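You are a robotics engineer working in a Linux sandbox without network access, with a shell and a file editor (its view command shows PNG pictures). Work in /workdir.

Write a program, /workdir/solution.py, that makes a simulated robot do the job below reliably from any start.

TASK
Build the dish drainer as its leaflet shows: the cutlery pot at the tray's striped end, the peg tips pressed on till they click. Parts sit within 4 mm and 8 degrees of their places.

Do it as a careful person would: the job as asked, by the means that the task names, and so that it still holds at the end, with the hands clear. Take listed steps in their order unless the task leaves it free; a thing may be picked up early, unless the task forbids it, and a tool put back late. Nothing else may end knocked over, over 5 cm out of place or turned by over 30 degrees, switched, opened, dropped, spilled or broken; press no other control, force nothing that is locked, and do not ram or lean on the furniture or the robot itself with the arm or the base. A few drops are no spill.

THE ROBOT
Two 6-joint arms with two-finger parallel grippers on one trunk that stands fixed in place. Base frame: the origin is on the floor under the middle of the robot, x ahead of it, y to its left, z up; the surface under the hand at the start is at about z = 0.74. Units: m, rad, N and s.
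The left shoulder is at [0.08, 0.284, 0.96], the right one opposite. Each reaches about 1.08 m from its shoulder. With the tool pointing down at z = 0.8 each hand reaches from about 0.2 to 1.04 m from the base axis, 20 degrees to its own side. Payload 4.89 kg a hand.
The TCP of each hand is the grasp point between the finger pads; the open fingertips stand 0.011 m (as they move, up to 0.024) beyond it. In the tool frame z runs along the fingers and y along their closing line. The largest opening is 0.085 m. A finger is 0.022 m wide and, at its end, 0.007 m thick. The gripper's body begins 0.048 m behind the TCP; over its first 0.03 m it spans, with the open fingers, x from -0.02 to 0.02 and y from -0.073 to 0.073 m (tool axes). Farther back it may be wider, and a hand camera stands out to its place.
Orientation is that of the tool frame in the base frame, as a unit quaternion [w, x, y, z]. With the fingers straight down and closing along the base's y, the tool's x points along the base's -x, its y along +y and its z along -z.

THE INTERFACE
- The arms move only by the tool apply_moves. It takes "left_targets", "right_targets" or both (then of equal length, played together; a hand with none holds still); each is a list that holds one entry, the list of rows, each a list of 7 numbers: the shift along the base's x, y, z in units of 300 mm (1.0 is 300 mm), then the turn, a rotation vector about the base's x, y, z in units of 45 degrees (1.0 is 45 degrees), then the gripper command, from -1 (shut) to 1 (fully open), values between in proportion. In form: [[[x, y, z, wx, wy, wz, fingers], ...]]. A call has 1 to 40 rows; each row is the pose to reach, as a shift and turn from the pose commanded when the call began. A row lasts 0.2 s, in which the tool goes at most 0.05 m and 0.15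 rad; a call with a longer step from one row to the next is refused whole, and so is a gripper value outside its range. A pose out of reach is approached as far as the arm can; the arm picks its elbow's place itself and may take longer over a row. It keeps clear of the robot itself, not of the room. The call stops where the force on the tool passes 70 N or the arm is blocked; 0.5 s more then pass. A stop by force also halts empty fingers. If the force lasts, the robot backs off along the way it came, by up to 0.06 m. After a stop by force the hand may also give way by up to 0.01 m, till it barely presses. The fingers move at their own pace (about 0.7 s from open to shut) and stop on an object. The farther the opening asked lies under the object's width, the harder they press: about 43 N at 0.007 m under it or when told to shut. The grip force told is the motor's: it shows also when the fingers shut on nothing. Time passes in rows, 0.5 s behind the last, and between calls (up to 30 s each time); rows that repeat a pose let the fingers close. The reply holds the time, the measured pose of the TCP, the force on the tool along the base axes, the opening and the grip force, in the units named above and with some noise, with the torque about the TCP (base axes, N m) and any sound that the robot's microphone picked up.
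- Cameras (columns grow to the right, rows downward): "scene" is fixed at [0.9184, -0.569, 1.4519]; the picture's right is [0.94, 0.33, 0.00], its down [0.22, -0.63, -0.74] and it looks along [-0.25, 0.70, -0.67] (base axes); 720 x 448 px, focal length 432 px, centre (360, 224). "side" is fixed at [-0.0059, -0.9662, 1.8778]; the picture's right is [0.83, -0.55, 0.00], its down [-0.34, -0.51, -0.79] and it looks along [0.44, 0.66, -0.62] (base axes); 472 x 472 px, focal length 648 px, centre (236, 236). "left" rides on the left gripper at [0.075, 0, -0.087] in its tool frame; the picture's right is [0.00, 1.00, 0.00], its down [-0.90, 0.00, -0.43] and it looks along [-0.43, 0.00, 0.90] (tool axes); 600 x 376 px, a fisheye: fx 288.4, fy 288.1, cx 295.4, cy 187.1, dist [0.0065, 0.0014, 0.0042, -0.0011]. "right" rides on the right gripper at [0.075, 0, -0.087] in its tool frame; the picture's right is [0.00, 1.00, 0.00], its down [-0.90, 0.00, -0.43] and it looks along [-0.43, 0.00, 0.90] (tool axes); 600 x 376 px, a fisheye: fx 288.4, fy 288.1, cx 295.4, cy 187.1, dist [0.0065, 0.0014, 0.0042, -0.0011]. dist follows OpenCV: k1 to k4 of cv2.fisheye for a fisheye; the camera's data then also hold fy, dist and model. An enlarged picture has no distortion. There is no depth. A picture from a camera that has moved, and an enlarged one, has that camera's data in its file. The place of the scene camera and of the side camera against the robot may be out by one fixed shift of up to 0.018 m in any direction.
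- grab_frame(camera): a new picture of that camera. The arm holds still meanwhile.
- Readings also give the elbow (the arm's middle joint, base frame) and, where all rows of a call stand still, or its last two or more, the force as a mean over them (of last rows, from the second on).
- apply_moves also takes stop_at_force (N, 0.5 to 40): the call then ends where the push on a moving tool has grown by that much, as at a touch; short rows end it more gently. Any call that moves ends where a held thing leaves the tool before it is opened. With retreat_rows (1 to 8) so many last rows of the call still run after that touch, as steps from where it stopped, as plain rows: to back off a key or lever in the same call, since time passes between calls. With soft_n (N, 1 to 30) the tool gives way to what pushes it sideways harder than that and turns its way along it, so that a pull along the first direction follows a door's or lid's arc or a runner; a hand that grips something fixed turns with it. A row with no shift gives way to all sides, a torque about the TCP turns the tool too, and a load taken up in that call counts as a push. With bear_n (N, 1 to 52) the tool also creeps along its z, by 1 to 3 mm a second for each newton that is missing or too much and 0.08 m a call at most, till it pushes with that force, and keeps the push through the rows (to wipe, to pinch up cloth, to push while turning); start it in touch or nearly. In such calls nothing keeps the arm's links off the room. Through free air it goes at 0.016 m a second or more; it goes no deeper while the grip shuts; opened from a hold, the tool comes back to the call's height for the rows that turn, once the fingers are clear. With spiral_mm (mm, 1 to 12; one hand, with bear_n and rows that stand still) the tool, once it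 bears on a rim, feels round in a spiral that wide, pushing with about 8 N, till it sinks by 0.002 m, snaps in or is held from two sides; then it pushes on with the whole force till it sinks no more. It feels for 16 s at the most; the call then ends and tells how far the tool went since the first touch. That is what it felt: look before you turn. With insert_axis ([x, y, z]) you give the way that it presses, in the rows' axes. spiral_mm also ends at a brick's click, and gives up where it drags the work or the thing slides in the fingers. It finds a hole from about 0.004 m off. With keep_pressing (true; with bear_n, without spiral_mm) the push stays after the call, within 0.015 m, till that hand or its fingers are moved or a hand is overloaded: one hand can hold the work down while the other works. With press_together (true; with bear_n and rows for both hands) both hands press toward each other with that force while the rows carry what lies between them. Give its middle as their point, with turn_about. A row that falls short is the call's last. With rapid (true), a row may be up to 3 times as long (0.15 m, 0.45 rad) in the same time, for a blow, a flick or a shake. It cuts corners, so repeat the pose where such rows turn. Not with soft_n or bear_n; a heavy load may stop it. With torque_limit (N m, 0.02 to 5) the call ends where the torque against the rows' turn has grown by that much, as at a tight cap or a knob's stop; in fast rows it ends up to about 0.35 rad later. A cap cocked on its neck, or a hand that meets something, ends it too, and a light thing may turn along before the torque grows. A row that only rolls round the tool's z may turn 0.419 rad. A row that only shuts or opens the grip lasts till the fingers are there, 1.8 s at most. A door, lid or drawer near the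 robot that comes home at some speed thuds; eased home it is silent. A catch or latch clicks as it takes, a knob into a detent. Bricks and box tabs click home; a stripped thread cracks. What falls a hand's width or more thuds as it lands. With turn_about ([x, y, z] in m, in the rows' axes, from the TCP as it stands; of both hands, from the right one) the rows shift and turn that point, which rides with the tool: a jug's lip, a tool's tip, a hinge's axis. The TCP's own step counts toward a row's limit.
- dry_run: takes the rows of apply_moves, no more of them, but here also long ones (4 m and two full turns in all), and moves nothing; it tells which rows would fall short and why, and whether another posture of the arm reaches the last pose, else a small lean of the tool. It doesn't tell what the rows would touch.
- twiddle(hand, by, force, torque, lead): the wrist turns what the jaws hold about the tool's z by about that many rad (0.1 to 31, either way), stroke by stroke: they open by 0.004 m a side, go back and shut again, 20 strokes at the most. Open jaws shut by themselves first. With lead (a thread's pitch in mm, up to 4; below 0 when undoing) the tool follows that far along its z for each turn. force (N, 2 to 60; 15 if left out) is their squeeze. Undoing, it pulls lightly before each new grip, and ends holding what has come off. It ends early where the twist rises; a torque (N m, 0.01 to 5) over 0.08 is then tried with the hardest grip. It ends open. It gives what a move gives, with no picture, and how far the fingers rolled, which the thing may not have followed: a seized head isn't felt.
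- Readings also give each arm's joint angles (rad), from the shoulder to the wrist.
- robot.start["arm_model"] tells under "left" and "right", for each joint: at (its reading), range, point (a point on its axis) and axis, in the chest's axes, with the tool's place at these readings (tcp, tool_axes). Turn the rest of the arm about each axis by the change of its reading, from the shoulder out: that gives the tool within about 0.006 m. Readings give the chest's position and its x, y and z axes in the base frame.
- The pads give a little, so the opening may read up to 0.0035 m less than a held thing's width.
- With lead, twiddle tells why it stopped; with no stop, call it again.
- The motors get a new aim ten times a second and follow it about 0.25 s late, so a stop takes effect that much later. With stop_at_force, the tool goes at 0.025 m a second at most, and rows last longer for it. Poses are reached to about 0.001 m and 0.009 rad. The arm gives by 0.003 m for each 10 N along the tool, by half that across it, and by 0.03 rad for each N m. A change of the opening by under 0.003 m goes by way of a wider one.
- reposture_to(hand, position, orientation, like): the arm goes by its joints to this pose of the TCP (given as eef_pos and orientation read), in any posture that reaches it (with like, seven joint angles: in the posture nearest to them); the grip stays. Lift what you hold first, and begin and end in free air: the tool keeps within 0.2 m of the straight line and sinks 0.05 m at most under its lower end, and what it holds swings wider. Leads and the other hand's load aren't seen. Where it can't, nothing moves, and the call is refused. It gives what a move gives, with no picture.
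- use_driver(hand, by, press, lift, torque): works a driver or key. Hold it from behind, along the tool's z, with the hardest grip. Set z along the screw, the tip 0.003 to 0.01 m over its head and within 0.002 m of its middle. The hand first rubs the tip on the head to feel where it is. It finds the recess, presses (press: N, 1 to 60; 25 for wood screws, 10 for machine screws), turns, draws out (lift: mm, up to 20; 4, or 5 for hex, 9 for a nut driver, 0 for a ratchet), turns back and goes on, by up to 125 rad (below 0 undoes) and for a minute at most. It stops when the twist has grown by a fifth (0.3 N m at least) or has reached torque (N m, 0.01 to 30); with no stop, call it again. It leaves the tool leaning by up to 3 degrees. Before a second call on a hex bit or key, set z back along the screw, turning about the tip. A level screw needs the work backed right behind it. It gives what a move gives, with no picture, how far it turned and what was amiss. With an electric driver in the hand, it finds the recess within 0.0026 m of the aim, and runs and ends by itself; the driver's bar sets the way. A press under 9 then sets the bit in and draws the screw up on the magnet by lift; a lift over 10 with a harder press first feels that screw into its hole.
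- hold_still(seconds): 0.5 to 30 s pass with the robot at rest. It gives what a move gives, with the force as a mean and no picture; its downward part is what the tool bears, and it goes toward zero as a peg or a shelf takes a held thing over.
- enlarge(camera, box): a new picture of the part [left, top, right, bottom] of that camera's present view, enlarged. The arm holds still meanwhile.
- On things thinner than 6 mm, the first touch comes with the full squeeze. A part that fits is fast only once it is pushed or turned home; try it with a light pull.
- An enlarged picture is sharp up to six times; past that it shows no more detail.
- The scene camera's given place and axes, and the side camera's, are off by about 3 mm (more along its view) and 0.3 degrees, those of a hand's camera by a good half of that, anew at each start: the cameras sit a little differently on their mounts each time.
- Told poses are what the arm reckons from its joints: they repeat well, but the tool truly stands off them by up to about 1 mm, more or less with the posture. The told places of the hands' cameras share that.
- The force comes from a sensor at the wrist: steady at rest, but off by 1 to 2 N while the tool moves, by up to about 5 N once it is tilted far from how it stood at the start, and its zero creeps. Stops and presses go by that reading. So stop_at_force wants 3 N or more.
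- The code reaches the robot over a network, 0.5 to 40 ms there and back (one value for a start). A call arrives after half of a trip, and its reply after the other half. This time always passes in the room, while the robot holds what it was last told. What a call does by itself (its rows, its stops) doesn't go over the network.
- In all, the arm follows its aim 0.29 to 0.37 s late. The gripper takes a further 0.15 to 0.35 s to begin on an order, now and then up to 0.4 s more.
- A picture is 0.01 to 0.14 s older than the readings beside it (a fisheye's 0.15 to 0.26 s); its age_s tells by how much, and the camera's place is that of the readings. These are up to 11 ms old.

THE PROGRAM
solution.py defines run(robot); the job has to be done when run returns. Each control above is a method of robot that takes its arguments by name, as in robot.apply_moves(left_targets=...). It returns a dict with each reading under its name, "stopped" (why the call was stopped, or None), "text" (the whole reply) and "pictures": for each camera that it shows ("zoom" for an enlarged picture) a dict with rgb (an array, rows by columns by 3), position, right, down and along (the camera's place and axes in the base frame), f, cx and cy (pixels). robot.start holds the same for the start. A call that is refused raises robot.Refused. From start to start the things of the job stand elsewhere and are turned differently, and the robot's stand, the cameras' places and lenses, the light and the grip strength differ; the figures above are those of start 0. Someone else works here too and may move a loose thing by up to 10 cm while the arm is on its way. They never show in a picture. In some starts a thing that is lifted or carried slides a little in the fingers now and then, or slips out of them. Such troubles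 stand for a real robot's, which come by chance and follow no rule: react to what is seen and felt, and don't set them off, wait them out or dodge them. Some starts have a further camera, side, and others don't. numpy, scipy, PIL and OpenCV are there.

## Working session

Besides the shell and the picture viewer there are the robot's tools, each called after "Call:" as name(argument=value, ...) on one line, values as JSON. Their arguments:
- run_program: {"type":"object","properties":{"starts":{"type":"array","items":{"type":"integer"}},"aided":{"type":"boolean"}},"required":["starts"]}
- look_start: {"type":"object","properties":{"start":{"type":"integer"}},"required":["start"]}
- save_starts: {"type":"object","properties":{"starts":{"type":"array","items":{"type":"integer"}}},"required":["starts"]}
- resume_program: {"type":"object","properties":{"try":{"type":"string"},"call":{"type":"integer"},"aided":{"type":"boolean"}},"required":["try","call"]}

Start 0 reads:
time: 0.0
left_eef_pos: [0.6983, 0.3797, 0.9795]
left_orientation: [0.001, 0.0, 1.0, -0.001]
left_ft_force: [0.0, 0.0, 0.0]
left_moment: [0.0, 0.0, 0.0]
left_grip_width: 0.0852
left_gripper_force: 0.1
left_joint angles: [-0.148, 0.377, 0.0, 1.541, 1.92, 1.569, -0.148]
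left_elbow: [0.2161, 0.4359, 1.355]
right_eef_pos: [0.5251, -0.1966, 1.0803]
right_orientation: [0.0, 0.0, 1.0, 0.0]
right_ft_force: [0.0, 0.0, 0.0]
right_moment: [0.0, 0.0, 0.0]
right_grip_width: 0.0852
right_gripper_force: 0.0
right_joint angles: [0.185, 0.026, 0.0, 1.705, 1.731, 1.571, 0.185]
right_elbow: [0.0701, -0.411, 1.3851]
chest position: [0.0001, 0.0002, 0.9601]
chest axes: [[1.0, 0.0, 0.0], [0.0, 1.0, 0.0], [0.0, 0.0, 1.0]]
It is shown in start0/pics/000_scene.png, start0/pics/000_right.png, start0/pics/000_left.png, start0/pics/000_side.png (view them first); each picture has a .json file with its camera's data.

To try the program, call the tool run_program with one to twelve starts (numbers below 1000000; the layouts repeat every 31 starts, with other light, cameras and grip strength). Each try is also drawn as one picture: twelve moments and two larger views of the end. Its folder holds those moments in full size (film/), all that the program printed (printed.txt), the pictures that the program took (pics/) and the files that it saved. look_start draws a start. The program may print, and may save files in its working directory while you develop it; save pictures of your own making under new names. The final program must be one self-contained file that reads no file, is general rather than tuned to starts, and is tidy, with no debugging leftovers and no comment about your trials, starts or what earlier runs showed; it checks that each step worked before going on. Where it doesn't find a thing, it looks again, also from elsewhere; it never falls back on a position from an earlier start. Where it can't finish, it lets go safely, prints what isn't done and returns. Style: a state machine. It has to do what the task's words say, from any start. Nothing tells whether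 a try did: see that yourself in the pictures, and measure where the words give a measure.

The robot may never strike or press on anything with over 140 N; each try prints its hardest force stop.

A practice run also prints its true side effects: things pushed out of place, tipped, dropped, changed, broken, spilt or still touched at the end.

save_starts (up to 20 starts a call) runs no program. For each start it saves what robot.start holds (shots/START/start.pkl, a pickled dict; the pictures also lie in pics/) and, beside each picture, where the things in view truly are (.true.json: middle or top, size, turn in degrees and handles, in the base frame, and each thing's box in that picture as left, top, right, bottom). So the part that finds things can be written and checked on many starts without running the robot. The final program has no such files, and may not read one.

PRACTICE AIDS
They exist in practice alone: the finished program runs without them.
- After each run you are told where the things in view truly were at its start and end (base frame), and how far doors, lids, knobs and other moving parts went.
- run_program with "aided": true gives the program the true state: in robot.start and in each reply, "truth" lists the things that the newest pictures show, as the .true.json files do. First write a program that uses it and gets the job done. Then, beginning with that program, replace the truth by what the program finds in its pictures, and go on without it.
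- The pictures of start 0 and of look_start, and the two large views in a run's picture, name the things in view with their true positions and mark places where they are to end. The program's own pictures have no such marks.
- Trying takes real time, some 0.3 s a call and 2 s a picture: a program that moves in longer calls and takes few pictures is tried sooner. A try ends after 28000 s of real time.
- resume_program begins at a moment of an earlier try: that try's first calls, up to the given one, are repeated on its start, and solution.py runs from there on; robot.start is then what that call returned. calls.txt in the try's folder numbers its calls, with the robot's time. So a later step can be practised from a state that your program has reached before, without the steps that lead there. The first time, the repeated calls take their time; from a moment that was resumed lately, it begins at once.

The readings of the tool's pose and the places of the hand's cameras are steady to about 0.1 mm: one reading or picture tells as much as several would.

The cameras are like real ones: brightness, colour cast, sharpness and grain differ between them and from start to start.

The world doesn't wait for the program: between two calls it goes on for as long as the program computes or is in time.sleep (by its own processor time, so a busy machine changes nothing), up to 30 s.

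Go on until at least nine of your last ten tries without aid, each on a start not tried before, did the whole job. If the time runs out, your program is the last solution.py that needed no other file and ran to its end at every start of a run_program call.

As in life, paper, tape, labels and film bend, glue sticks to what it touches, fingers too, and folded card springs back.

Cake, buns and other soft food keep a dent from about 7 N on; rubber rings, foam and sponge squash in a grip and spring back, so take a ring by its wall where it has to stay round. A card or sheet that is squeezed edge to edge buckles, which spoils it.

```bash
cd /workdir; ls -laR . | head -50; cat start0/pics/*.json
```

```text
.:
total 16
drwxr-xr-x  4 agent agent 4096 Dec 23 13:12 .
drwxr-xr-x 22 root  root  4096 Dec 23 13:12 ..
drwxr-xr-x  2 agent agent 4096 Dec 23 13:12 pics
drwxr-xr-x  3 agent agent 4096 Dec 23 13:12 start0

./pics:
total 8
drwxr-xr-x 2 agent agent 4096 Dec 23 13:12 .
drwxr-xr-x 4 agent agent 4096 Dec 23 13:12 ..

./start0:
total 12
drwxr-xr-x 3 agent agent 4096 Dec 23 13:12 .
drwxr-xr-x 4 agent agent 4096 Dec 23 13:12 ..
drwxr-xr-x 2 agent agent 4096 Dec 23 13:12 pics

./start0/pics:
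total 1468
drwxr-xr-x 2 agent agent   4096 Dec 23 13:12 .
drwxr-xr-x 3 agent agent   4096 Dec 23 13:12 ..
-rw-r--r-- 1 agent agent    273 Jan  1  1970 000_left.json
-rw-r--r-- 1 agent agent 337292 Jan  1  1970 000_left.png
-rw-r--r-- 1 agent agent    271 Jan  1  1970 000_right.json
-rw-r--r-- 1 agent agent 314361 Jan  1  1970 000_right.png
-rw-r--r-- 1 agent agent    195 Jan  1  1970 000_scene.json
-rw-r--r-- 1 agent agent 429266 Jan  1  1970 000_scene.png
-rw-r--r-- 1 agent agent    200 Jan  1  1970 000_side.json
-rw-r--r-- 1 agent agent 392343 Jan  1  1970 000_side.png
{"position": [0.6226, 0.3793, 1.0673], "right": [0.0014, 1.0, -0.0011], "down": [0.9016, -0.0008, 0.4326], "along": [0.4326, -0.0016, -0.9016], "f": 288.4, "cx": 295.4, "cy": 187.1, "fy": 288.1, "dist": [0.0065, 0.0014, 0.0042, -0.0011], "model": "fisheye", "age_s": 0.197}{"position": [0.4504, -0.1971, 1.1685], "right": [0.0009, 1.0, 0.0006], "down": [0.9023, -0.001, 0.4311], "along": [0.4311, 0.0002, -0.9023], "f": 288.4, "cx": 295.4, "cy": 187.1, "fy": 288.1, "dist": [0.0065, 0.0014, 0.0042, -0.0011], "model": "fisheye", "age_s": 0.205}{"position": [0.9184, -0.569, 1.4519], "right": [0.9439, 0.3304, 0.0], "down": [0.2212, -0.632, -0.7427], "along": [-0.2453, 0.701, -0.6696], "f": 431.5, "cx": 360.0, "cy": 224.0, "age_s": 0.101}{"position": [-0.0059, -0.9662, 1.8778], "right": [0.8324, -0.5542, 0.0], "down": [-0.3414, -0.5128, -0.7877], "along": [0.4365, 0.6557, -0.6161], "f": 648.4, "cx": 236.0, "cy": 236.0, "age_s": 0.096}
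```

View /workdir/start0/pics/000_scene.png

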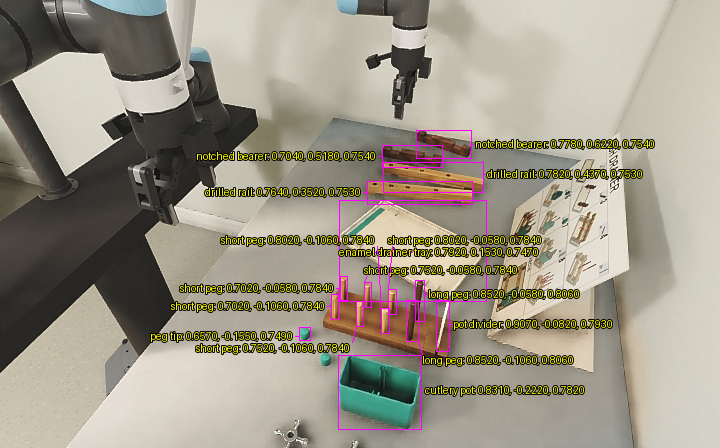

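View /workdir/start0/pics/000_right.png

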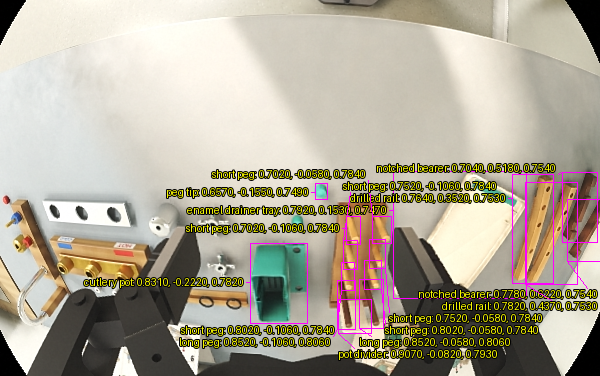

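View /workdir/start0/pics/000_left.png

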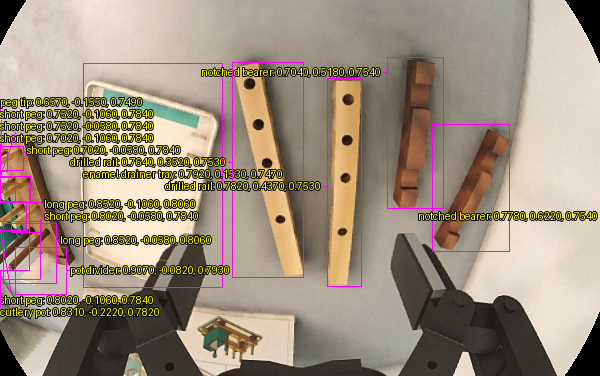

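View /workdir/start0/pics/000_side.png

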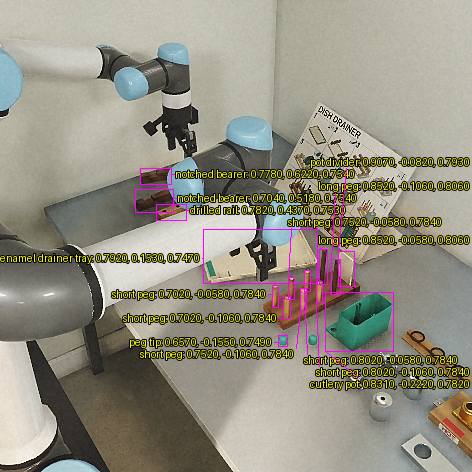

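Call:
save_starts(starts=[0,1,2,3,4,5,6,7,8,9,10,11,12,13,14,15,16,17,18,19])

```text
shots/0: start.pkl, pics/000_scene.true.json, pics/000_right.true.json, pics/000_left.true.json, pics/000_side.true.json
shots/1: start.pkl, pics/000_scene.true.json, pics/000_right.true.json, pics/000_left.true.json, pics/000_side.true.json
shots/2: start.pkl, pics/000_scene.true.json, pics/000_right.true.json, pics/000_left.true.json, pics/000_side.true.json
shots/3: start.pkl, pics/000_scene.true.json, pics/000_right.true.json, pics/000_left.true.json, pics/000_side.true.json
shots/4: start.pkl, pics/000_scene.true.json, pics/000_right.true.json, pics/000_left.true.json, pics/000_side.true.json
shots/5: start.pkl, pics/000_scene.true.json, pics/000_right.true.json, pics/000_left.true.json, pics/000_side.true.json
shots/6: start.pkl, pics/000_scene.true.json, pics/000_right.true.json, pics/000_left.true.json, pics/000_side.true.json
shots/7: start.pkl, pics/000_scene.true.json, pics/000_right.true.json, pics/000_left.true.json, pics/000_side.true.json
shots/8: start.pkl, pics/000_scene.true.json, pics/000_right.true.json, pics/000_left.true.json, pics/000_side.true.json
shots/9: start.pkl, pics/000_scene.true.json, pics/000_right.true.json, pics/000_left.true.json, pics/000_side.true.json
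shots/10: start.pkl, pics/000_scene.true.json, pics/000_right.true.json, pics/000_left.true.json, pics/000_side.true.json
shots/11: start.pkl, pics/000_scene.true.json, pics/000_right.true.json, pics/000_left.true.json, pics/000_side.true.json
shots/12: start.pkl, pics/000_scene.true.json, pics/000_right.true.json, pics/000_left.true.json, pics/000_side.true.json
shots/13: start.pkl, pics/000_scene.true.json, pics/000_right.true.json, pics/000_left.true.json, pics/000_side.true.json
shots/14: start.pkl, pics/000_scene.true.json, pics/000_right.true.json, pics/000_left.true.json, pics/000_side.true.json
shots/15: start.pkl, pics/000_scene.true.json, pics/000_right.true.json, pics/000_left.true.json, pics/000_side.true.json
shots/16: start.pkl, pics/000_scene.true.json, pics/000_right.true.json, pics/000_left.true.json, pics/000_side.true.json
shots/17: start.pkl, pics/000_scene.true.json, pics/000_right.true.json, pics/000_left.true.json, pics/000_side.true.json
shots/18: start.pkl, pics/000_scene.true.json, pics/000_right.true.json, pics/000_left.true.json, pics/000_side.true.json
shots/19: start.pkl, pics/000_scene.true.json, pics/000_right.true.json, pics/000_left.true.json, pics/000_side.true.json
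```

```bash
cd /workdir; ls -R shots | head -40; cat shots/0/pics/*scene.true.json; nproc; free -g; python3 -c "import cv2,numpy,scipy,sys;print(cv2.__version__,numpy.__version__,scipy.__version__,sys.version)"; pip list 2>/dev/null
```

```text
shots:
0
1
10
11
12
13
14
15
16
17
18
19
2
3
4
5
6
7
8
9

shots/0:
pics
start.pkl

shots/0/pics:
000_left.json
000_left.png
000_left.true.json
000_right.json
000_right.png
000_right.true.json
000_scene.json
000_scene.png
000_scene.true.json
000_side.json
000_side.png
000_side.true.json

{"time_s": 0.0, "things": [{"name": "enamel drainer tray", "centre": [0.792, 0.153, 0.747], "size": [0.3, 0.19, 0.014], "yaw": 160.0, "tilt": 0, "foot_top_z": [0.74, 0.754], "box": [339, 200, 486, 301]}, {"name": "notched bearer", "centre": [0.704, 0.518, 0.754], "size": [0.022, 0.178, 0.028], "yaw": -90.0, "tilt": 0, "foot_top_z": [0.74, 0.768], "box": [382, 145, 442, 167]}, {"name": "drilled rail", "centre": [0.764, 0.352, 0.753], "size": [0.28, 0.026, 0.026], "yaw": 10.0, "tilt": 0, "foot_top_z": [0.74, 0.766], "box": [367, 181, 472, 204]}, {"name": "notched bearer", "centre": [0.778, 0.622, 0.754], "size": [0.022, 0.178, 0.028], "yaw": -106.0, "tilt": 0, "foot_top_z": [0.74, 0.768], "box": [416, 130, 471, 158]}, {"name": "drilled rail", "centre": [0.782, 0.437, 0.753], "size": [0.28, 0.026, 0.026], "yaw": 1.0, "tilt": 0, "foot_top_z": [0.74, 0.766], "box": [383, 162, 483, 192]}, {"name": "short peg", "centre": [0.702, -0.058, 0.784], "size": [0.012, 0.012, 0.08], "yaw": -90.0, "tilt": 0, "foot_top_z": [0.744, 0.824], "box": [340, 276, 347, 300]}, {"name": "short peg", "centre": [0.702, -0.106, 0.784], "size": [0.012, 0.012, 0.08], "yaw": -90.0, "tilt": 0, "foot_top_z": [0.744, 0.824], "box": [331, 294, 338, 319]}, {"name": "short peg", "centre":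 [0.752, -0.058, 0.784], "size": [0.012, 0.012, 0.08], "yaw": -90.0, "tilt": 0, "foot_top_z": [0.744, 0.824], "box": [364, 282, 371, 307]}, {"name": "short peg", "centre": [0.752, -0.106, 0.784], "size": [0.012, 0.012, 0.08], "yaw": -90.0, "tilt": 0, "foot_top_z": [0.744, 0.824], "box": [356, 301, 363, 326]}, {"name": "short peg", "centre": [0.802, -0.058, 0.784], "size": [0.012, 0.012, 0.08], "yaw": -90.0, "tilt": 0, "foot_top_z": [0.744, 0.824], "box": [388, 289, 396, 314]}, {"name": "short peg", "centre": [0.802, -0.106, 0.784], "size": [0.012, 0.012, 0.08], "yaw": -90.0, "tilt": 0, "foot_top_z": [0.744, 0.824], "box": [381, 308, 389, 333]}, {"name": "long peg", "centre": [0.852, -0.058, 0.806], "size": [0.012, 0.012, 0.125], "yaw": -90.0, "tilt": 0, "foot_top_z": [0.744, 0.869], "box": [415, 280, 424, 321]}, {"name": "long peg", "centre": [0.852, -0.106, 0.806], "size": [0.012, 0.012, 0.125], "yaw": -90.0, "tilt": 0, "foot_top_z": [0.744, 0.869], "box": [406, 300, 418, 341]}, {"name": "cutlery pot", "centre": [0.831, -0.222, 0.782], "size": [0.091, 0.124, 0.085], "yaw": -88.0, "tilt": 0, "foot_top_z": [0.74, 0.825], "box": [338, 355, 421, 429]}, {"name": "pot divider", "centre": [0.907, -0.082, 0.793], "size": [0.05, 0.004, 0.098], "yaw": -90.0, "tilt": 0, "foot_top_z": [0.744, 0.842], "box": [436, 300, 449, 351]}, {"name": "peg tip", "centre": [0.657, -0.155, 0.749], "size": [0.02, 0.02, 0.019], "yaw": -156.0, "tilt": 0, "foot_top_z": [0.74, 0.759], "box": [299, 327, 310, 340]}]}2
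               total        used        free      shared  buff/cache   available
Mem:               3           0           3           0           0           3
Swap:              0           0           0
4.12.0 2.3.5 1.16.1 3.13.15 (main, Aug  5 2026, 12:25:43) [GCC 15.3.0]
```

Call:
save_starts(starts=[20,21,22,23,24,25,26,27,28,29,30])

```text
shots/20: start.pkl, pics/000_scene.true.json, pics/000_right.true.json, pics/000_left.true.json, pics/000_side.true.json
shots/21: start.pkl, pics/000_scene.true.json, pics/000_right.true.json, pics/000_left.true.json, pics/000_side.true.json
shots/22: start.pkl, pics/000_scene.true.json, pics/000_right.true.json, pics/000_left.true.json, pics/000_side.true.json
shots/23: start.pkl, pics/000_scene.true.json, pics/000_right.true.json, pics/000_left.true.json, pics/000_side.true.json
shots/24: start.pkl, pics/000_scene.true.json, pics/000_right.true.json, pics/000_left.true.json, pics/000_side.true.json
shots/25: start.pkl, pics/000_scene.true.json, pics/000_right.true.json, pics/000_left.true.json, pics/000_side.true.json
shots/26: start.pkl, pics/000_scene.true.json, pics/000_right.true.json, pics/000_left.true.json, pics/000_side.true.json
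shots/27: start.pkl, pics/000_scene.true.json, pics/000_right.true.json, pics/000_left.true.json, pics/000_side.true.json
shots/28: start.pkl, pics/000_scene.true.json, pics/000_right.true.json, pics/000_left.true.json, pics/000_side.true.json
shots/29: start.pkl, pics/000_scene.true.json, pics/000_right.true.json, pics/000_left.true.json, pics/000_side.true.json
shots/30: start.pkl, pics/000_scene.true.json, pics/000_right.true.json, pics/000_left.true.json, pics/000_side.true.json
```

```bash
cd /workdir; cat > tools_sum.py <<'E'
import json,glob,pickle,sys
import numpy as np
for s in range(31):
    try: d=pickle.load(open(f'shots/{s}/start.pkl','rb'))
    except Exception as e: continue
    if s==0:
        print(d.keys()); print(d['text']); print(d['arm_model'])
    T={}
    for f in glob.glob(f'shots/{s}/pics/*.true.json'):
        for t in json.load(open(f))['things']:
            T[(t['name'],tuple(t['centre']))]=t
    print('---',s,list(d['pictures']),d['left_eef_pos'],d['right_eef_pos'],d['chest position'],d['pictures']['scene']['position'])
    for k,t in sorted(T.items()):
        if t['name']=='short peg' and s>3: continue
        print('   ',t['name'],t['centre'],t['size'],t['yaw'],t['tilt'],t['foot_top_z'],{k:v for k,v in t.items() if k not in('name','centre','size','yaw','tilt','foot_top_z','box')} or '')
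E
python3 tools_sum.py | head -150
```

```text
dict_keys(['stopped', 'text', 'time', 'left_eef_pos', 'left_orientation', 'left_ft_force', 'left_moment', 'left_grip_width', 'left_gripper_force', 'left_joint angles', 'left_elbow', 'right_eef_pos', 'right_orientation', 'right_ft_force', 'right_moment', 'right_grip_width', 'right_gripper_force', 'right_joint angles', 'right_elbow', 'chest position', 'chest axes', 'pictures', 'arm_model'])
time: 0.0
left_eef_pos: [0.6983, 0.3797, 0.9795]
left_orientation: [0.001, 0.0, 1.0, -0.001]
left_ft_force: [0.0, 0.0, 0.0]
left_moment: [0.0, 0.0, 0.0]
left_grip_width: 0.0852
left_gripper_force: 0.1
left_joint angles: [-0.148, 0.377, 0.0, 1.541, 1.92, 1.569, -0.148]
left_elbow: [0.2161, 0.4359, 1.355]
right_eef_pos: [0.5251, -0.1966, 1.0803]
right_orientation: [0.0, 0.0, 1.0, 0.0]
right_ft_force: [0.0, 0.0, 0.0]
right_moment: [0.0, 0.0, 0.0]
right_grip_width: 0.0852
right_gripper_force: 0.0
right_joint angles: [0.185, 0.026, 0.0, 1.705, 1.731, 1.571, 0.185]
right_elbow: [0.0701, -0.411, 1.3851]
chest position: [0.0001, 0.0002, 0.9601]
chest axes: [[1.0, 0.0, 0.0], [0.0, 1.0, 0.0], [0.0, 0.0, 1.0]]
{'left': {'at': [-0.14853, 0.37751, 0.0, 1.5413, 1.91969, 1.5694, -0.14905], 'range': [[-2.96706, 2.96706], [-1.65806, 1.95477], [0.0, 0.0], [0.03491, 2.86234], [-1.15192, 4.76475], [-2.96706, 2.96706], [-3.05433, 3.05433]], 'point': [[0.06, 0.42, 0.0], [0.0804, 0.2835, 0.0], [0.0804, 0.2835, 0.0], [0.216, 0.4363, 0.3951], [0.5804, 0.4908, 0.2614], [0.5992, 0.3652, 0.2614], [0.6982, 0.3798, 0.1615]], 'axis': [[0.0, 0.0, -1.0], [-0.148, 0.989, 0.0], [0.0, 0.0, 0.0], [-0.148, 0.989, 0.0], [0.148, -0.989, 0.0], [0.989, 0.148, 0.001], [-0.0011, 0.0012, 1.0]], 'slides': [False, False, False, False, False, False, False], 'tcp': [0.6984, 0.3797, 0.0195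], 'tool_axes': [[-1.0, 0.0005, -0.0011], [0.0006, 1.0, -0.0012], [0.0011, -0.0012, -1.0]]}, 'right': {'at': [0.18483, 0.02618, 0.0, 1.70466, 1.73067, 1.5701, 0.185], 'range': [[-2.96706, 2.96706], [-1.65806, 1.95477], [0.0, 0.0], [0.03491, 2.86234], [-1.15192, 4.76475], [-2.96706, 2.96706], [-3.05433, 3.05433]], 'point': [[0.06, -0.42, 0.0], [0.0346, -0.2844, 0.0], [0.0346, -0.2844, 0.0], [0.0697, -0.4111, 0.4249], [0.4501, -0.3399, 0.3623], [0.4267, -0.2151, 0.3623], [0.525, -0.1967, 0.2623]], 'axis': [[0.0, 0.0, 1.0], [-0.1838, 0.983, 0.0], [0.0, 0.0, 0.0], [-0.1838, 0.983, 0.0], [0.1838, -0.983, 0.0], [-0.983, -0.1838, 0.0003], [-0.0004, 0.0006, -1.0]], 'slides': [False, False, False, False, False, False, False], 'tcp': [0.5249, -0.1966, 0.1203], 'tool_axes': [[-1.0, 0.0002, 0.0004], [0.0002, 1.0, 0.0006], [-0.0004, 0.0006, -1.0]]}}
--- 0 ['scene', 'right', 'left', 'side'] [0.6983, 0.3797, 0.9795] [0.5251, -0.1966, 1.0803] [0.0001, 0.0002, 0.9601] [ 0.9184 -0.569   1.4519]
    cutlery pot [0.831, -0.222, 0.782] [0.091, 0.124, 0.085] -88.0 0 [0.74, 0.825] 
    drilled rail [0.764, 0.352, 0.753] [0.28, 0.026, 0.026] 10.0 0 [0.74, 0.766] 
    drilled rail [0.782, 0.437, 0.753] [0.28, 0.026, 0.026] 1.0 0 [0.74, 0.766] 
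    enamel drainer tray [0.792, 0.153, 0.747] [0.3, 0.19, 0.014] 160.0 0 [0.74, 0.754] 
    long peg [0.852, -0.106, 0.806] [0.012, 0.012, 0.125] -90.0 0 [0.744, 0.869] 
    long peg [0.852, -0.058, 0.806] [0.012, 0.012, 0.125] -90.0 0 [0.744, 0.869] 
    notched bearer [0.704, 0.518, 0.754] [0.022, 0.178, 0.028] -90.0 0 [0.74, 0.768] 
    notched bearer [0.778, 0.622, 0.754] [0.022, 0.178, 0.028] -106.0 0 [0.74, 0.768] 
    peg tip [0.657, -0.155, 0.749] [0.02, 0.02, 0.019] -156.0 0 [0.74, 0.759] 
    pot divider [0.907, -0.082, 0.793] [0.05, 0.004, 0.098] -90.0 0 [0.744, 0.842] 
    short peg [0.702, -0.106, 0.784] [0.012, 0.012, 0.08] -90.0 0 [0.744, 0.824] 
    short peg [0.702, -0.058, 0.784] [0.012, 0.012, 0.08] -90.0 0 [0.744, 0.824] 
    short peg [0.752, -0.106, 0.784] [0.012, 0.012, 0.08] -90.0 0 [0.744, 0.824] 
    short peg [0.752, -0.058, 0.784] [0.012, 0.012, 0.08] -90.0 0 [0.744, 0.824] 
    short peg [0.802, -0.106, 0.784] [0.012, 0.012, 0.08] -90.0 0 [0.744, 0.824] 
    short peg [0.802, -0.058, 0.784] [0.012, 0.012, 0.08] -90.0 0 [0.744, 0.824] 
--- 1 ['scene', 'right', 'left', 'side'] [0.5424, 0.3047, 1.0251] [0.5301, -0.1817, 1.0675] [0.0001, 0.0002, 0.96] [ 0.8586 -0.5975  1.4258]
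    cutlery pot [0.816, -0.211, 0.782] [0.091, 0.124, 0.085] -91.0 0 [0.74, 0.825] 
    drilled rail [0.623, 0.309, 0.753] [0.28, 0.026, 0.026] -1.0 0 [0.74, 0.766] 
    drilled rail [0.727, 0.378, 0.753] [0.28, 0.026, 0.026] -10.0 0 [0.74, 0.766] 
    enamel drainer tray [0.551, 0.164, 0.747] [0.3, 0.19, 0.014] 6.0 0 [0.74, 0.754] 
    long peg [0.652, -0.156, 0.806] [0.012, 0.012, 0.125] -90.0 0 [0.744, 0.869] 
    long peg [0.652, -0.108, 0.806] [0.012, 0.012, 0.125] -90.0 0 [0.744, 0.869] 
    notched bearer [0.591, 0.47, 0.754] [0.022, 0.178, 0.028] 73.0 0 [0.74, 0.768] 
    notched bearer [0.65, 0.572, 0.754] [0.022, 0.178, 0.028] 67.0 0 [0.74, 0.768] 
    peg tip [0.638, -0.236, 0.749] [0.02, 0.02, 0.019] 94.0 0 [0.74, 0.759] 
    pot divider [0.707, -0.132, 0.793] [0.05, 0.004, 0.098] -90.0 0 [0.744, 0.842] 
    short peg [0.502, -0.156, 0.784] [0.012, 0.012, 0.08] -90.0 0 [0.744, 0.824] 
    short peg [0.502, -0.108, 0.784] [0.012, 0.012, 0.08] -90.0 0 [0.744, 0.824] 
    short peg [0.552, -0.156, 0.784] [0.012, 0.012, 0.08] -90.0 0 [0.744, 0.824] 
    short peg [0.552, -0.108, 0.784] [0.012, 0.012, 0.08] -90.0 0 [0.744, 0.824] 
    short peg [0.602, -0.156, 0.784] [0.012, 0.012, 0.08] -90.0 0 [0.744, 0.824] 
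    short peg [0.602, -0.108, 0.784] [0.012, 0.012, 0.08] -90.0 0 [0.744, 0.824] 
--- 2 ['scene', 'right', 'left', 'side'] [0.674, 0.3011, 1.0321] [0.6782, -0.388, 1.0546] [-0.0003, -0.0, 0.9599] [ 0.25   -0.4566  1.5494]
    cutlery pot [0.777, -0.321, 0.782] [0.091, 0.124, 0.085] -19.0 0 [0.74, 0.825] 
    drilled rail [0.714, 0.381, 0.753] [0.28, 0.026, 0.026] -5.0 0 [0.74, 0.766] 
    drilled rail [0.753, 0.271, 0.753] [0.28, 0.026, 0.026] 9.0 0 [0.74, 0.766] 
    enamel drainer tray [0.791, 0.058, 0.747] [0.3, 0.19, 0.014] -92.0 0 [0.74, 0.754] 
    long peg [0.802, -0.206, 0.806] [0.012, 0.012, 0.125] -90.0 0 [0.744, 0.869] 
    long peg [0.802, -0.158, 0.806] [0.012, 0.012, 0.125] -90.0 0 [0.744, 0.869] 
    notched bearer [0.536, 0.103, 0.754] [0.022, 0.178, 0.028] 152.0 0 [0.74, 0.768] 
    notched bearer [0.671, 0.491, 0.754] [0.022, 0.178, 0.028] -118.0 0 [0.74, 0.768] 
    peg tip [0.586, -0.165, 0.749] [0.02, 0.02, 0.019] -43.0 0 [0.74, 0.759] 
    pot divider [0.857, -0.182, 0.793] [0.05, 0.004, 0.098] -90.0 0 [0.744, 0.842] 
    short peg [0.652, -0.206, 0.784] [0.012, 0.012, 0.08] -90.0 0 [0.744, 0.824] 
    short peg [0.652, -0.158, 0.784] [0.012, 0.012, 0.08] -90.0 0 [0.744, 0.824] 
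    short peg [0.702, -0.206, 0.784] [0.012, 0.012, 0.08] -90.0 0 [0.744, 0.824] 
    short peg [0.702, -0.158, 0.784] [0.012, 0.012, 0.08] -90.0 0 [0.744, 0.824] 
    short peg [0.752, -0.206, 0.784] [0.012, 0.012, 0.08] -90.0 0 [0.744, 0.824] 
    short peg [0.752, -0.158, 0.784] [0.012, 0.012, 0.08] -90.0 0 [0.744, 0.824] 
--- 3 ['scene', 'right', 'left', 'side'] [0.5317, 0.1772, 1.0602] [0.6639, -0.2816, 1.0051] [0.0, 0.0002, 0.96] [ 0.8116 -0.6016  1.5683]
    cutlery pot [0.879, -0.324, 0.782] [0.091, 0.124, 0.085] -83.0 0 [0.74, 0.825] 
    drilled rail [0.848, 0.259, 0.753] [0.28, 0.026, 0.026] 1.0 0 [0.74, 0.766] 
    drilled rail [0.856, 0.331, 0.753] [0.28, 0.026, 0.026] -2.0 0 [0.74, 0.766] 
    enamel drainer tray [0.876, 0.085, 0.747] [0.3, 0.19, 0.014] 18.0 0 [0.74, 0.754] 
    long peg [0.902, -0.206, 0.806] [0.012, 0.012, 0.125] -90.0 0 [0.744, 0.869] 
    long peg [0.902, -0.158, 0.806] [0.012, 0.012, 0.125] -90.0 0 [0.744, 0.869] 
    notched bearer [0.762, 0.467, 0.754] [0.022, 0.178, 0.028] 74.0 0 [0.74, 0.768] 
    notched bearer [0.83, 0.391, 0.754] [0.022, 0.178, 0.028] -94.0 0 [0.74, 0.768] 
    peg tip [0.655, -0.173, 0.749] [0.02, 0.02, 0.019] 26.0 0 [0.74, 0.759] 
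    pot divider [0.957, -0.182, 0.793] [0.05, 0.004, 0.098] -90.0 0 [0.744, 0.842] 
    short peg [0.752, -0.206, 0.784] [0.012, 0.012, 0.08] -90.0 0 [0.744, 0.824] 
    short peg [0.752, -0.158, 0.784] [0.012, 0.012, 0.08] -90.0 0 [0.744, 0.824] 
    short peg [0.802, -0.206, 0.784] [0.012, 0.012, 0.08] -90.0 0 [0.744, 0.824] 
    short peg [0.802, -0.158, 0.784] [0.012, 0.012, 0.08] -90.0 0 [0.744, 0.824] 
    short peg [0.852, -0.206, 0.784] [0.012, 0.012, 0.08] -90.0 0 [0.744, 0.824] 
    short peg [0.852, -0.158, 0.784] [0.012, 0.012, 0.08] -90.0 0 [0.744, 0.824] 
--- 4 ['scene', 'right', 'left', 'side'] [0.6215, 0.3599, 0.9823] [0.6262, -0.2033, 1.0767] [-0.0002, -0.0, 0.9602] [ 0.9848 -0.4312  1.6072]
    cutlery pot [0.803, -0.252, 0.782] [0.091, 0.124, 0.085] -161.0 0 [0.74, 0.825] 
    drilled rail [0.568, 0.352, 0.753] [0.28, 0.026, 0.026] 179.0 0 [0.74, 0.766] 
    drilled rail [0.722, 0.305, 0.753] [0.28, 0.026, 0.026] 0.0 0 [0.74, 0.766] 
    enamel drainer tray [0.652, 0.106, 0.747] [0.3, 0.19, 0.014] -105.0 0 [0.74, 0.754] 
    long peg [0.752, -0.156, 0.806] [0.012, 0.012, 0.125] -90.0 0 [0.744, 0.869] 
    long peg [0.752, -0.108, 0.806] [0.012, 0.012, 0.125] -90.0 0 [0.744, 0.869] 
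    notched bearer [0.692, 0.57, 0.754] [0.022, 0.178, 0.028] -107.0 0 [0.74, 0.768] 
    notched bearer [0.743, 0.448, 0.754] [0.022, 0.178, 0.028] -64.0 0 [0.74, 0.768] 
    peg tip [0.52, -0.118, 0.749] [0.02, 0.02, 0.019] 1.0 0 [0.74, 0.759] 
    pot divider [0.807, -0.132, 0.793] [0.05, 0.004, 0.098] -90.0 0 [0.744, 0.842] 
--- 5 ['scene', 'right', 'left', 'side'] [0.5985, 0.1903, 0.9782] [0.668, -0.2735, 1.0384] [0.0001, 0.0, 0.9601] [ 0.9675 -0.6441  1.5273]
    cutlery pot [0.936, -0.344, 0.782] [0.091, 0.124, 0.085] -95.0 0 [0.74, 0.825] 
    drilled rail [0.635, 0.173, 0.753] [0.28, 0.026, 0.026] -6.0 0 [0.74, 0.766] 
    drilled rail [0.859, 0.256, 0.753] [0.28, 0.026, 0.026] -5.0 0 [0.74, 0.766] 
    enamel drainer tray [0.863, -0.01, 0.747] [0.3, 0.19, 0.014] -10.0 0 [0.74, 0.754] 
    long peg [0.902, -0.206, 0.806] [0.012, 0.012, 0.125] -90.0 0 [0.744, 0.869] 
    long peg [0.902, -0.158, 0.806] [0.012, 0.012, 0.125] -90.0 0 [0.744, 0.869] 
    notched bearer [0.61, 0.34, 0.754] [0.022, 0.178, 0.028] 78.0 0 [0.74, 0.768] 
    notched bearer [0.945, 0.494, 0.754] [0.022, 0.178, 0.028] -102.0 0 [0.74, 0.768] 
    peg tip [0.704, -0.254, 0.749] [0.02, 0.02, 0.019] 61.0 0 [0.74, 0.759] 
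    pot divider [0.957, -0.182, 0.793] [0.05, 0.004, 0.098] -90.0 0 [0.744, 0.842] 
--- 6 ['scene', 'right', 'left', 'side'] [0.5623, 0.2195, 1.0144] [0.6532, -0.3535, 1.0452] [0.0001, 0.0, 0.9598] [ 0.2733 -0.3531  1.689 ]
    cutlery pot [0.733, -0.322, 0.782] [0.091, 0.124, 0.085] 123.0 0 [0.74, 0.825] 
    drilled rail [0.623, 0.245, 0.753] [0.28, 0.026, 0.026] -3.0 0 [0.74, 0.766] 
    drilled rail [0.646, 0.328, 0.753] [0.28, 0.026, 0.026] 4.0 0 [0.74, 0.766] 
    enamel drainer tray [0.641, 0.037, 0.747] [0.3, 0.19, 0.014] -17.0 0 [0.74, 0.754] 
    long peg [0.702, -0.206, 0.806] [0.012, 0.012, 0.125] -90.0 0 [0.744, 0.869] 
    long peg [0.702, -0.158, 0.806] [0.012, 0.012, 0.125] -90.0 0 [0.744, 0.869] 
    notched bearer [0.652, 0.506, 0.754] [0.022, 0.178, 0.028] -63.0 0 [0.74, 0.768] 
    notched bearer [0.74, 0.378, 0.754] [0.022, 0.178, 0.028] 89.0 0 [0.74, 0.768] 
    peg tip [0.564, -0.296, 0.749] [0.02, 0.02, 0.019] 13.0 0 [0.74, 0.759] 
    pot divider [0.757, -0.182, 0.793] [0.05, 0.004, 0.098] -90.0 0 [0.744, 0.842] 
--- 7 ['scene', 'right', 'left', 'side'] [0.6714, 0.3409, 0.9847] [0.652, -0.2591, 1.0781] [-0.0002, 0.0, 0.9601] [ 1.1367 -0.7055  1.897 ]
    cutlery pot [0.931, -0.315, 0.782] [0.091, 0.124, 0.085] -70.0 0 [0.74, 0.825] 
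    drilled rail [0.776, 0.291, 0.753] [0.28, 0.026, 0.026] -3.0 0 [0.74, 0.766] 
    drilled rail [1.005, 0.127, 0.753] [0.28, 0.026, 0.026] 97.0 0 [0.74, 0.766] 
    enamel drainer tray [0.818, 0.086, 0.747] [0.3, 0.19, 0.014] -103.0 0 [0.74, 0.754] 
    long peg [0.902, -0.206, 0.806] [0.012, 0.012, 0.125] -90.0 0 [0.744, 0.869] 
    long peg [0.902, -0.158, 0.806] [0.012, 0.012, 0.125] -90.0 0 [0.744, 0.869] 
    notched bearer [0.698, 0.454, 0.754] [0.022, 0.178, 0.028] 108.0 0 [0.74, 0.768] 
    notched bearer [0.826, 0.356, 0.754] [0.022, 0.178, 0.028] 89.0 0 [0.74, 0.768] 
    peg tip [0.674, -0.188, 0.749] [0.02, 0.02, 0.019] -144.0 0 [0.74, 0.759] 
    pot divider [0.957, -0.182, 0.793] [0.05, 0.004, 0.098] -90.0 0 [0.744, 0.842] 
--- 8 ['scene', 'right', 'left', 'side'] [0.5289, 0.2915, 1.0348] [0.6557, -0.2269, 1.0003] [-0.0001, -0.0, 0.9599] [ 0.995  -0.7612  1.8412]
    cutlery pot [0.984, -0.214, 0.782] [0.091, 0.124, 0.085] 51.0 0 [0.74, 0.825] 
    drilled rail [0.711, 0.318, 0.753] [0.28, 0.026, 0.026] 180.0 0 [0.74, 0.766] 
    drilled rail [0.801, 0.374, 0.753] [0.28, 0.026, 0.026] 1.0 0 [0.74, 0.766] 
    enamel drainer tray [0.726, 0.088, 0.747] [0.3, 0.19, 0.014] 21.0 0 [0.74, 0.754] 
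    long peg [0.802, -0.156, 0.806] [0.012, 0.012, 0.125] -90.0 0 [0.744, 0.869] 
    long peg [0.802, -0.108, 0.806] [0.012, 0.012, 0.125] -90.0 0 [0.744, 0.869] 
    notched bearer [0.554, 0.453, 0.754] [0.022, 0.178, 0.028] 147.0 0 [0.74, 0.768] 
    notched bearer [0.896, 0.533, 0.754] [0.022, 0.178, 0.028] -88.0 0 [0.74, 0.768] 
    peg tip [0.592, -0.09, 0.749] [0.02, 0.02, 0.019] -140.0 0 [0.74, 0.759] 
    pot divider [0.857, -0.132, 0.793] [0.05, 0.004, 0.098] -90.0 0 [0.744, 0.842] 
--- 9 ['scene', 'right', 'left', 'side'] [0.5524, 0.2336, 1.0669] [0.5781, -0.2254, 1.054] [-0.0, 0.0001, 0.9601] [ 0.63   -0.6375  1.4585]
    cutlery pot [0.891, -0.259, 0.782] [0.091, 0.124, 0.085] 150.0 0 [0.74, 0.825] 
    drilled rail [0.784, 0.57, 0.753] [0.28, 0.026, 0.026] 169.0 0 [0.74, 0.766] 
    drilled rail [0.842, 0.341, 0.753] [0.28, 0.026, 0.026] -4.0 0 [0.74, 0.766] 
    enamel drainer tray [0.811, 0.089, 0.747] [0.3, 0.19, 0.014] 172.0 0 [0.74, 0.754] 
    long peg [0.902, -0.156, 0.806] [0.012, 0.012, 0.125] -90.0 0 [0.744, 0.869] Traceback (most recent call last):
  File "/workdir/tools_sum.py", line 15, in <module>
    print('   ',t['name'],t['centre'],t['size'],t['yaw'],t['tilt'],t['foot_top_z'],{k:v for k,v in t.items() if k not in('name','centre','size','yaw','tilt','foot_top_z','box')} or '')
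    ~~~~~^^^^^^^^^^^^^^^^^^^^^^^^^^^^^^^^^^^^^^^^^^^^^^^^^^^^^^^^^^^^^^^^^^^^^^^^^^^^^^^^^^^^^^^^^^^^^^^^^^^^^^^^^^^^^^^^^^^^^^^^^^^^^^^^^^^^^^^^^^^^^^^^^^^^^^^^^^^^^^^^^^^^^^^^^^^^^^^
BrokenPipeError: [Errno 32] Broken pipe
```

```bash
cd /workdir; mkdir -p dev view; mv tools_sum.py dev/; cat > dev/layouts.py <<'E'
import json,glob,pickle,sys,cv2
import numpy as np
def truth(s):
    T={}
    for f in glob.glob(f'/workdir/shots/{s}/pics/*.true.json'):
        for t in json.load(open(f))['things']:
            T[(t['name'],tuple(t['centre']))]=t
    return list(T.values())
if __name__=='__main__':
  tiles=[]
  for s in range(32):
    im=np.full((230,400,3),255,np.uint8)
    if s<31:
      P=lambda x,y:(int(200-(y-0.12)*300),int(230-(x-0.35)*300))
      cv2.circle(im,P(0.08,0.284),int(300*0.9),(200,200,255),1);cv2.circle(im,P(0.08,-0.284),int(300*0.9),(255,200,200),1)
      cv2.line(im,P(0,0),P(2,0),(220,220,220))
      names=[]
      for t in truth(s):
        names.append(t['name'])
        c=np.array(t['centre'][:2]);a=np.radians(t['yaw']);R=np.array([[np.cos(a),-np.sin(a)],[np.sin(a),np.cos(a)]])
        pts=[c+R@(np.array(t['size'][:2])/2*k) for k in([1,1],[1,-1],[-1,-1],[-1,1])]
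        col={'enamel drainer tray':(100,100,100),'drilled rail':(0,160,220),'notched bearer':(30,60,120),'cutlery pot':(140,140,0),'peg tip':(140,140,0)}.get(t['name'],(0,0,0))
        cv2.polylines(im,[np.array([P(*p) for p in pts])],True,col,1)
        cv2.line(im,P(*c),P(*(c+R@[t['size'][0]/2,0])),(0,0,255))
      cv2.putText(im,str(s),(5,20),0,0.6,(0,0,0))
      from collections import Counter
      print(s,dict(Counter(names)),list(pickle.load(open(f'shots/{s}/start.pkl','rb'))['pictures']), set((t['name'],tuple(t['size']),t['tilt'],tuple(t['foot_top_z'])) for t in truth(s))-set((t['name'],tuple(t['size']),t['tilt'],tuple(t['foot_top_z'])) for t in truth(0)))
    cv2.rectangle(im,(0,0),(399,229),(0,0,0))
    tiles.append(im)
  cv2.imwrite('view/layouts.png',np.vstack([np.hstack(tiles[i*4:i*4+4]) for i in range(8)]))
E
python3 dev/layouts.py | cut -c1-260
python3 - <<'E'
import cv2,numpy as np
for k,ss in enumerate([(1,2,3,4,5,6),(7,8,9,10,11,12)]):
    ims=[cv2.resize(cv2.imread(f'/workdir/shots/{s}/pics/000_scene.png'),(720,448)) for s in ss]
    cv2.imwrite(f'/workdir/view/sc{k}.png',np.vstack([np.hstack(ims[i*2:i*2+2]) for i in range(3)]))
E
```

```text
0 {'enamel drainer tray': 1, 'notched bearer': 2, 'drilled rail': 2, 'short peg': 6, 'long peg': 2, 'cutlery pot': 1, 'pot divider': 1, 'peg tip': 1} ['scene', 'right', 'left', 'side'] set()
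1 {'enamel drainer tray': 1, 'notched bearer': 2, 'drilled rail': 2, 'short peg': 6, 'long peg': 2, 'cutlery pot': 1, 'pot divider': 1, 'peg tip': 1} ['scene', 'right', 'left', 'side'] set()
2 {'enamel drainer tray': 1, 'notched bearer': 2, 'drilled rail': 2, 'short peg': 6, 'long peg': 2, 'cutlery pot': 1, 'pot divider': 1, 'peg tip': 1} ['scene', 'right', 'left', 'side'] set()
3 {'enamel drainer tray': 1, 'notched bearer': 2, 'drilled rail': 2, 'short peg': 6, 'long peg': 2, 'cutlery pot': 1, 'pot divider': 1, 'peg tip': 1} ['scene', 'right', 'left', 'side'] set()
4 {'enamel drainer tray': 1, 'notched bearer': 2, 'drilled rail': 2, 'short peg': 6, 'long peg': 2, 'cutlery pot': 1, 'pot divider': 1, 'peg tip': 1} ['scene', 'right', 'left', 'side'] set()
5 {'enamel drainer tray': 1, 'notched bearer': 2, 'drilled rail': 2, 'short peg': 6, 'long peg': 2, 'cutlery pot': 1, 'pot divider': 1, 'peg tip': 1} ['scene', 'right', 'left', 'side'] set()
6 {'enamel drainer tray': 1, 'notched bearer': 2, 'drilled rail': 2, 'short peg': 6, 'long peg': 2, 'cutlery pot': 1, 'pot divider': 1, 'peg tip': 1} ['scene', 'right', 'left', 'side'] set()
7 {'enamel drainer tray': 1, 'notched bearer': 2, 'drilled rail': 2, 'short peg': 6, 'long peg': 2, 'cutlery pot': 1, 'pot divider': 1, 'peg tip': 1} ['scene', 'right', 'left', 'side'] set()
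8 {'enamel drainer tray': 1, 'notched bearer': 2, 'drilled rail': 2, 'short peg': 6, 'long peg': 2, 'cutlery pot': 1, 'pot divider': 1, 'peg tip': 1} ['scene', 'right', 'left', 'side'] set()
9 {'enamel drainer tray': 1, 'notched bearer': 2, 'drilled rail': 2, 'short peg': 6, 'long peg': 2, 'cutlery pot': 1, 'pot divider': 1, 'peg tip': 1} ['scene', 'right', 'left', 'side'] set()
10 {'enamel drainer tray': 1, 'notched bearer': 2, 'drilled rail': 2, 'short peg': 6, 'long peg': 2, 'cutlery pot': 1, 'pot divider': 1, 'peg tip': 1} ['scene', 'right', 'left', 'side'] set()
11 {'enamel drainer tray': 1, 'notched bearer': 2, 'drilled rail': 2, 'short peg': 6, 'long peg': 2, 'cutlery pot': 1, 'pot divider': 1, 'peg tip': 1} ['scene', 'right', 'left', 'side'] set()
12 {'enamel drainer tray': 1, 'notched bearer': 2, 'drilled rail': 2, 'short peg': 6, 'long peg': 2, 'cutlery pot': 1, 'pot divider': 1, 'peg tip': 1} ['scene', 'right', 'left', 'side'] set()
13 {'enamel drainer tray': 1, 'notched bearer': 2, 'drilled rail': 2, 'short peg': 6, 'long peg': 2, 'cutlery pot': 1, 'pot divider': 1, 'peg tip': 1} ['scene', 'right', 'left', 'side'] set()
14 {'enamel drainer tray': 1, 'notched bearer': 2, 'drilled rail': 2, 'short peg': 6, 'long peg': 2, 'cutlery pot': 1, 'pot divider': 1, 'peg tip': 1} ['scene', 'right', 'left', 'side'] set()
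15 {'enamel drainer tray': 1, 'notched bearer': 2, 'drilled rail': 2, 'short peg': 6, 'long peg': 2, 'cutlery pot': 1, 'pot divider': 1, 'peg tip': 1} ['scene', 'right', 'left', 'side'] set()
16 {'enamel drainer tray': 1, 'notched bearer': 2, 'drilled rail': 2, 'short peg': 6, 'long peg': 2, 'cutlery pot': 1, 'pot divider': 1, 'peg tip': 1} ['scene', 'right', 'left', 'side'] set()
17 {'enamel drainer tray': 1, 'notched bearer': 2, 'drilled rail': 2, 'short peg': 6, 'long peg': 2, 'cutlery pot': 1, 'pot divider': 1, 'peg tip': 1} ['scene', 'right', 'left', 'side'] set()
18 {'enamel drainer tray': 1, 'notched bearer': 2, 'drilled rail': 2, 'short peg': 6, 'long peg': 2, 'cutlery pot': 1, 'pot divider': 1, 'peg tip': 1} ['scene', 'right', 'left', 'side'] set()
19 {'enamel drainer tray': 1, 'notched bearer': 2, 'drilled rail': 2, 'short peg': 6, 'long peg': 2, 'cutlery pot': 1, 'pot divider': 1, 'peg tip': 1} ['scene', 'right', 'left', 'side'] set()
20 {'enamel drainer tray': 1, 'notched bearer': 2, 'drilled rail': 2, 'short peg': 6, 'long peg': 2, 'cutlery pot': 1, 'pot divider': 1, 'peg tip': 1} ['scene', 'right', 'left', 'side'] set()
21 {'enamel drainer tray': 1, 'notched bearer': 2, 'drilled rail': 2, 'short peg': 6, 'long peg': 2, 'cutlery pot': 1, 'pot divider': 1, 'peg tip': 1} ['scene', 'right', 'left', 'side'] set()
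22 {'enamel drainer tray': 1, 'notched bearer': 2, 'drilled rail': 2, 'short peg': 6, 'long peg': 2, 'cutlery pot': 1, 'pot divider': 1, 'peg tip': 1} ['scene', 'right', 'left', 'side'] set()
23 {'enamel drainer tray': 1, 'notched bearer': 2, 'drilled rail': 2, 'short peg': 6, 'long peg': 2, 'cutlery pot': 1, 'pot divider': 1, 'peg tip': 1} ['scene', 'right', 'left', 'side'] set()
24 {'enamel drainer tray': 1, 'notched bearer': 2, 'drilled rail': 2, 'short peg': 6, 'long peg': 2, 'cutlery pot': 1, 'pot divider': 1, 'peg tip': 1} ['scene', 'right', 'left', 'side'] set()
25 {'enamel drainer tray': 1, 'notched bearer': 2, 'drilled rail': 2, 'short peg': 6, 'long peg': 2, 'cutlery pot': 1, 'pot divider': 1, 'peg tip': 1} ['scene', 'right', 'left', 'side'] set()
26 {'enamel drainer tray': 1, 'notched bearer': 2, 'drilled rail': 2, 'short peg': 6, 'long peg': 2, 'cutlery pot': 1, 'pot divider': 1, 'peg tip': 1} ['scene', 'right', 'left', 'side'] set()
27 {'enamel drainer tray': 1, 'notched bearer': 2, 'drilled rail': 2, 'short peg': 6, 'long peg': 2, 'cutlery pot': 1, 'pot divider': 1, 'peg tip': 1} ['scene', 'right', 'left', 'side'] set()
28 {'enamel drainer tray': 1, 'notched bearer': 2, 'drilled rail': 2, 'short peg': 6, 'long peg': 2, 'cutlery pot': 1, 'pot divider': 1, 'peg tip': 1} ['scene', 'right', 'left', 'side'] set()
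29 {'enamel drainer tray': 1, 'notched bearer': 2, 'drilled rail': 2, 'short peg': 6, 'long peg': 2, 'cutlery pot': 1, 'pot divider': 1, 'peg tip': 1} ['scene', 'right', 'left', 'side'] set()
30 {'enamel drainer tray': 1, 'notched bearer': 2, 'drilled rail': 2, 'short peg': 6, 'long peg': 2, 'cutlery pot': 1, 'pot divider': 1, 'peg tip': 1} ['scene', 'right', 'left', 'side'] set()
```

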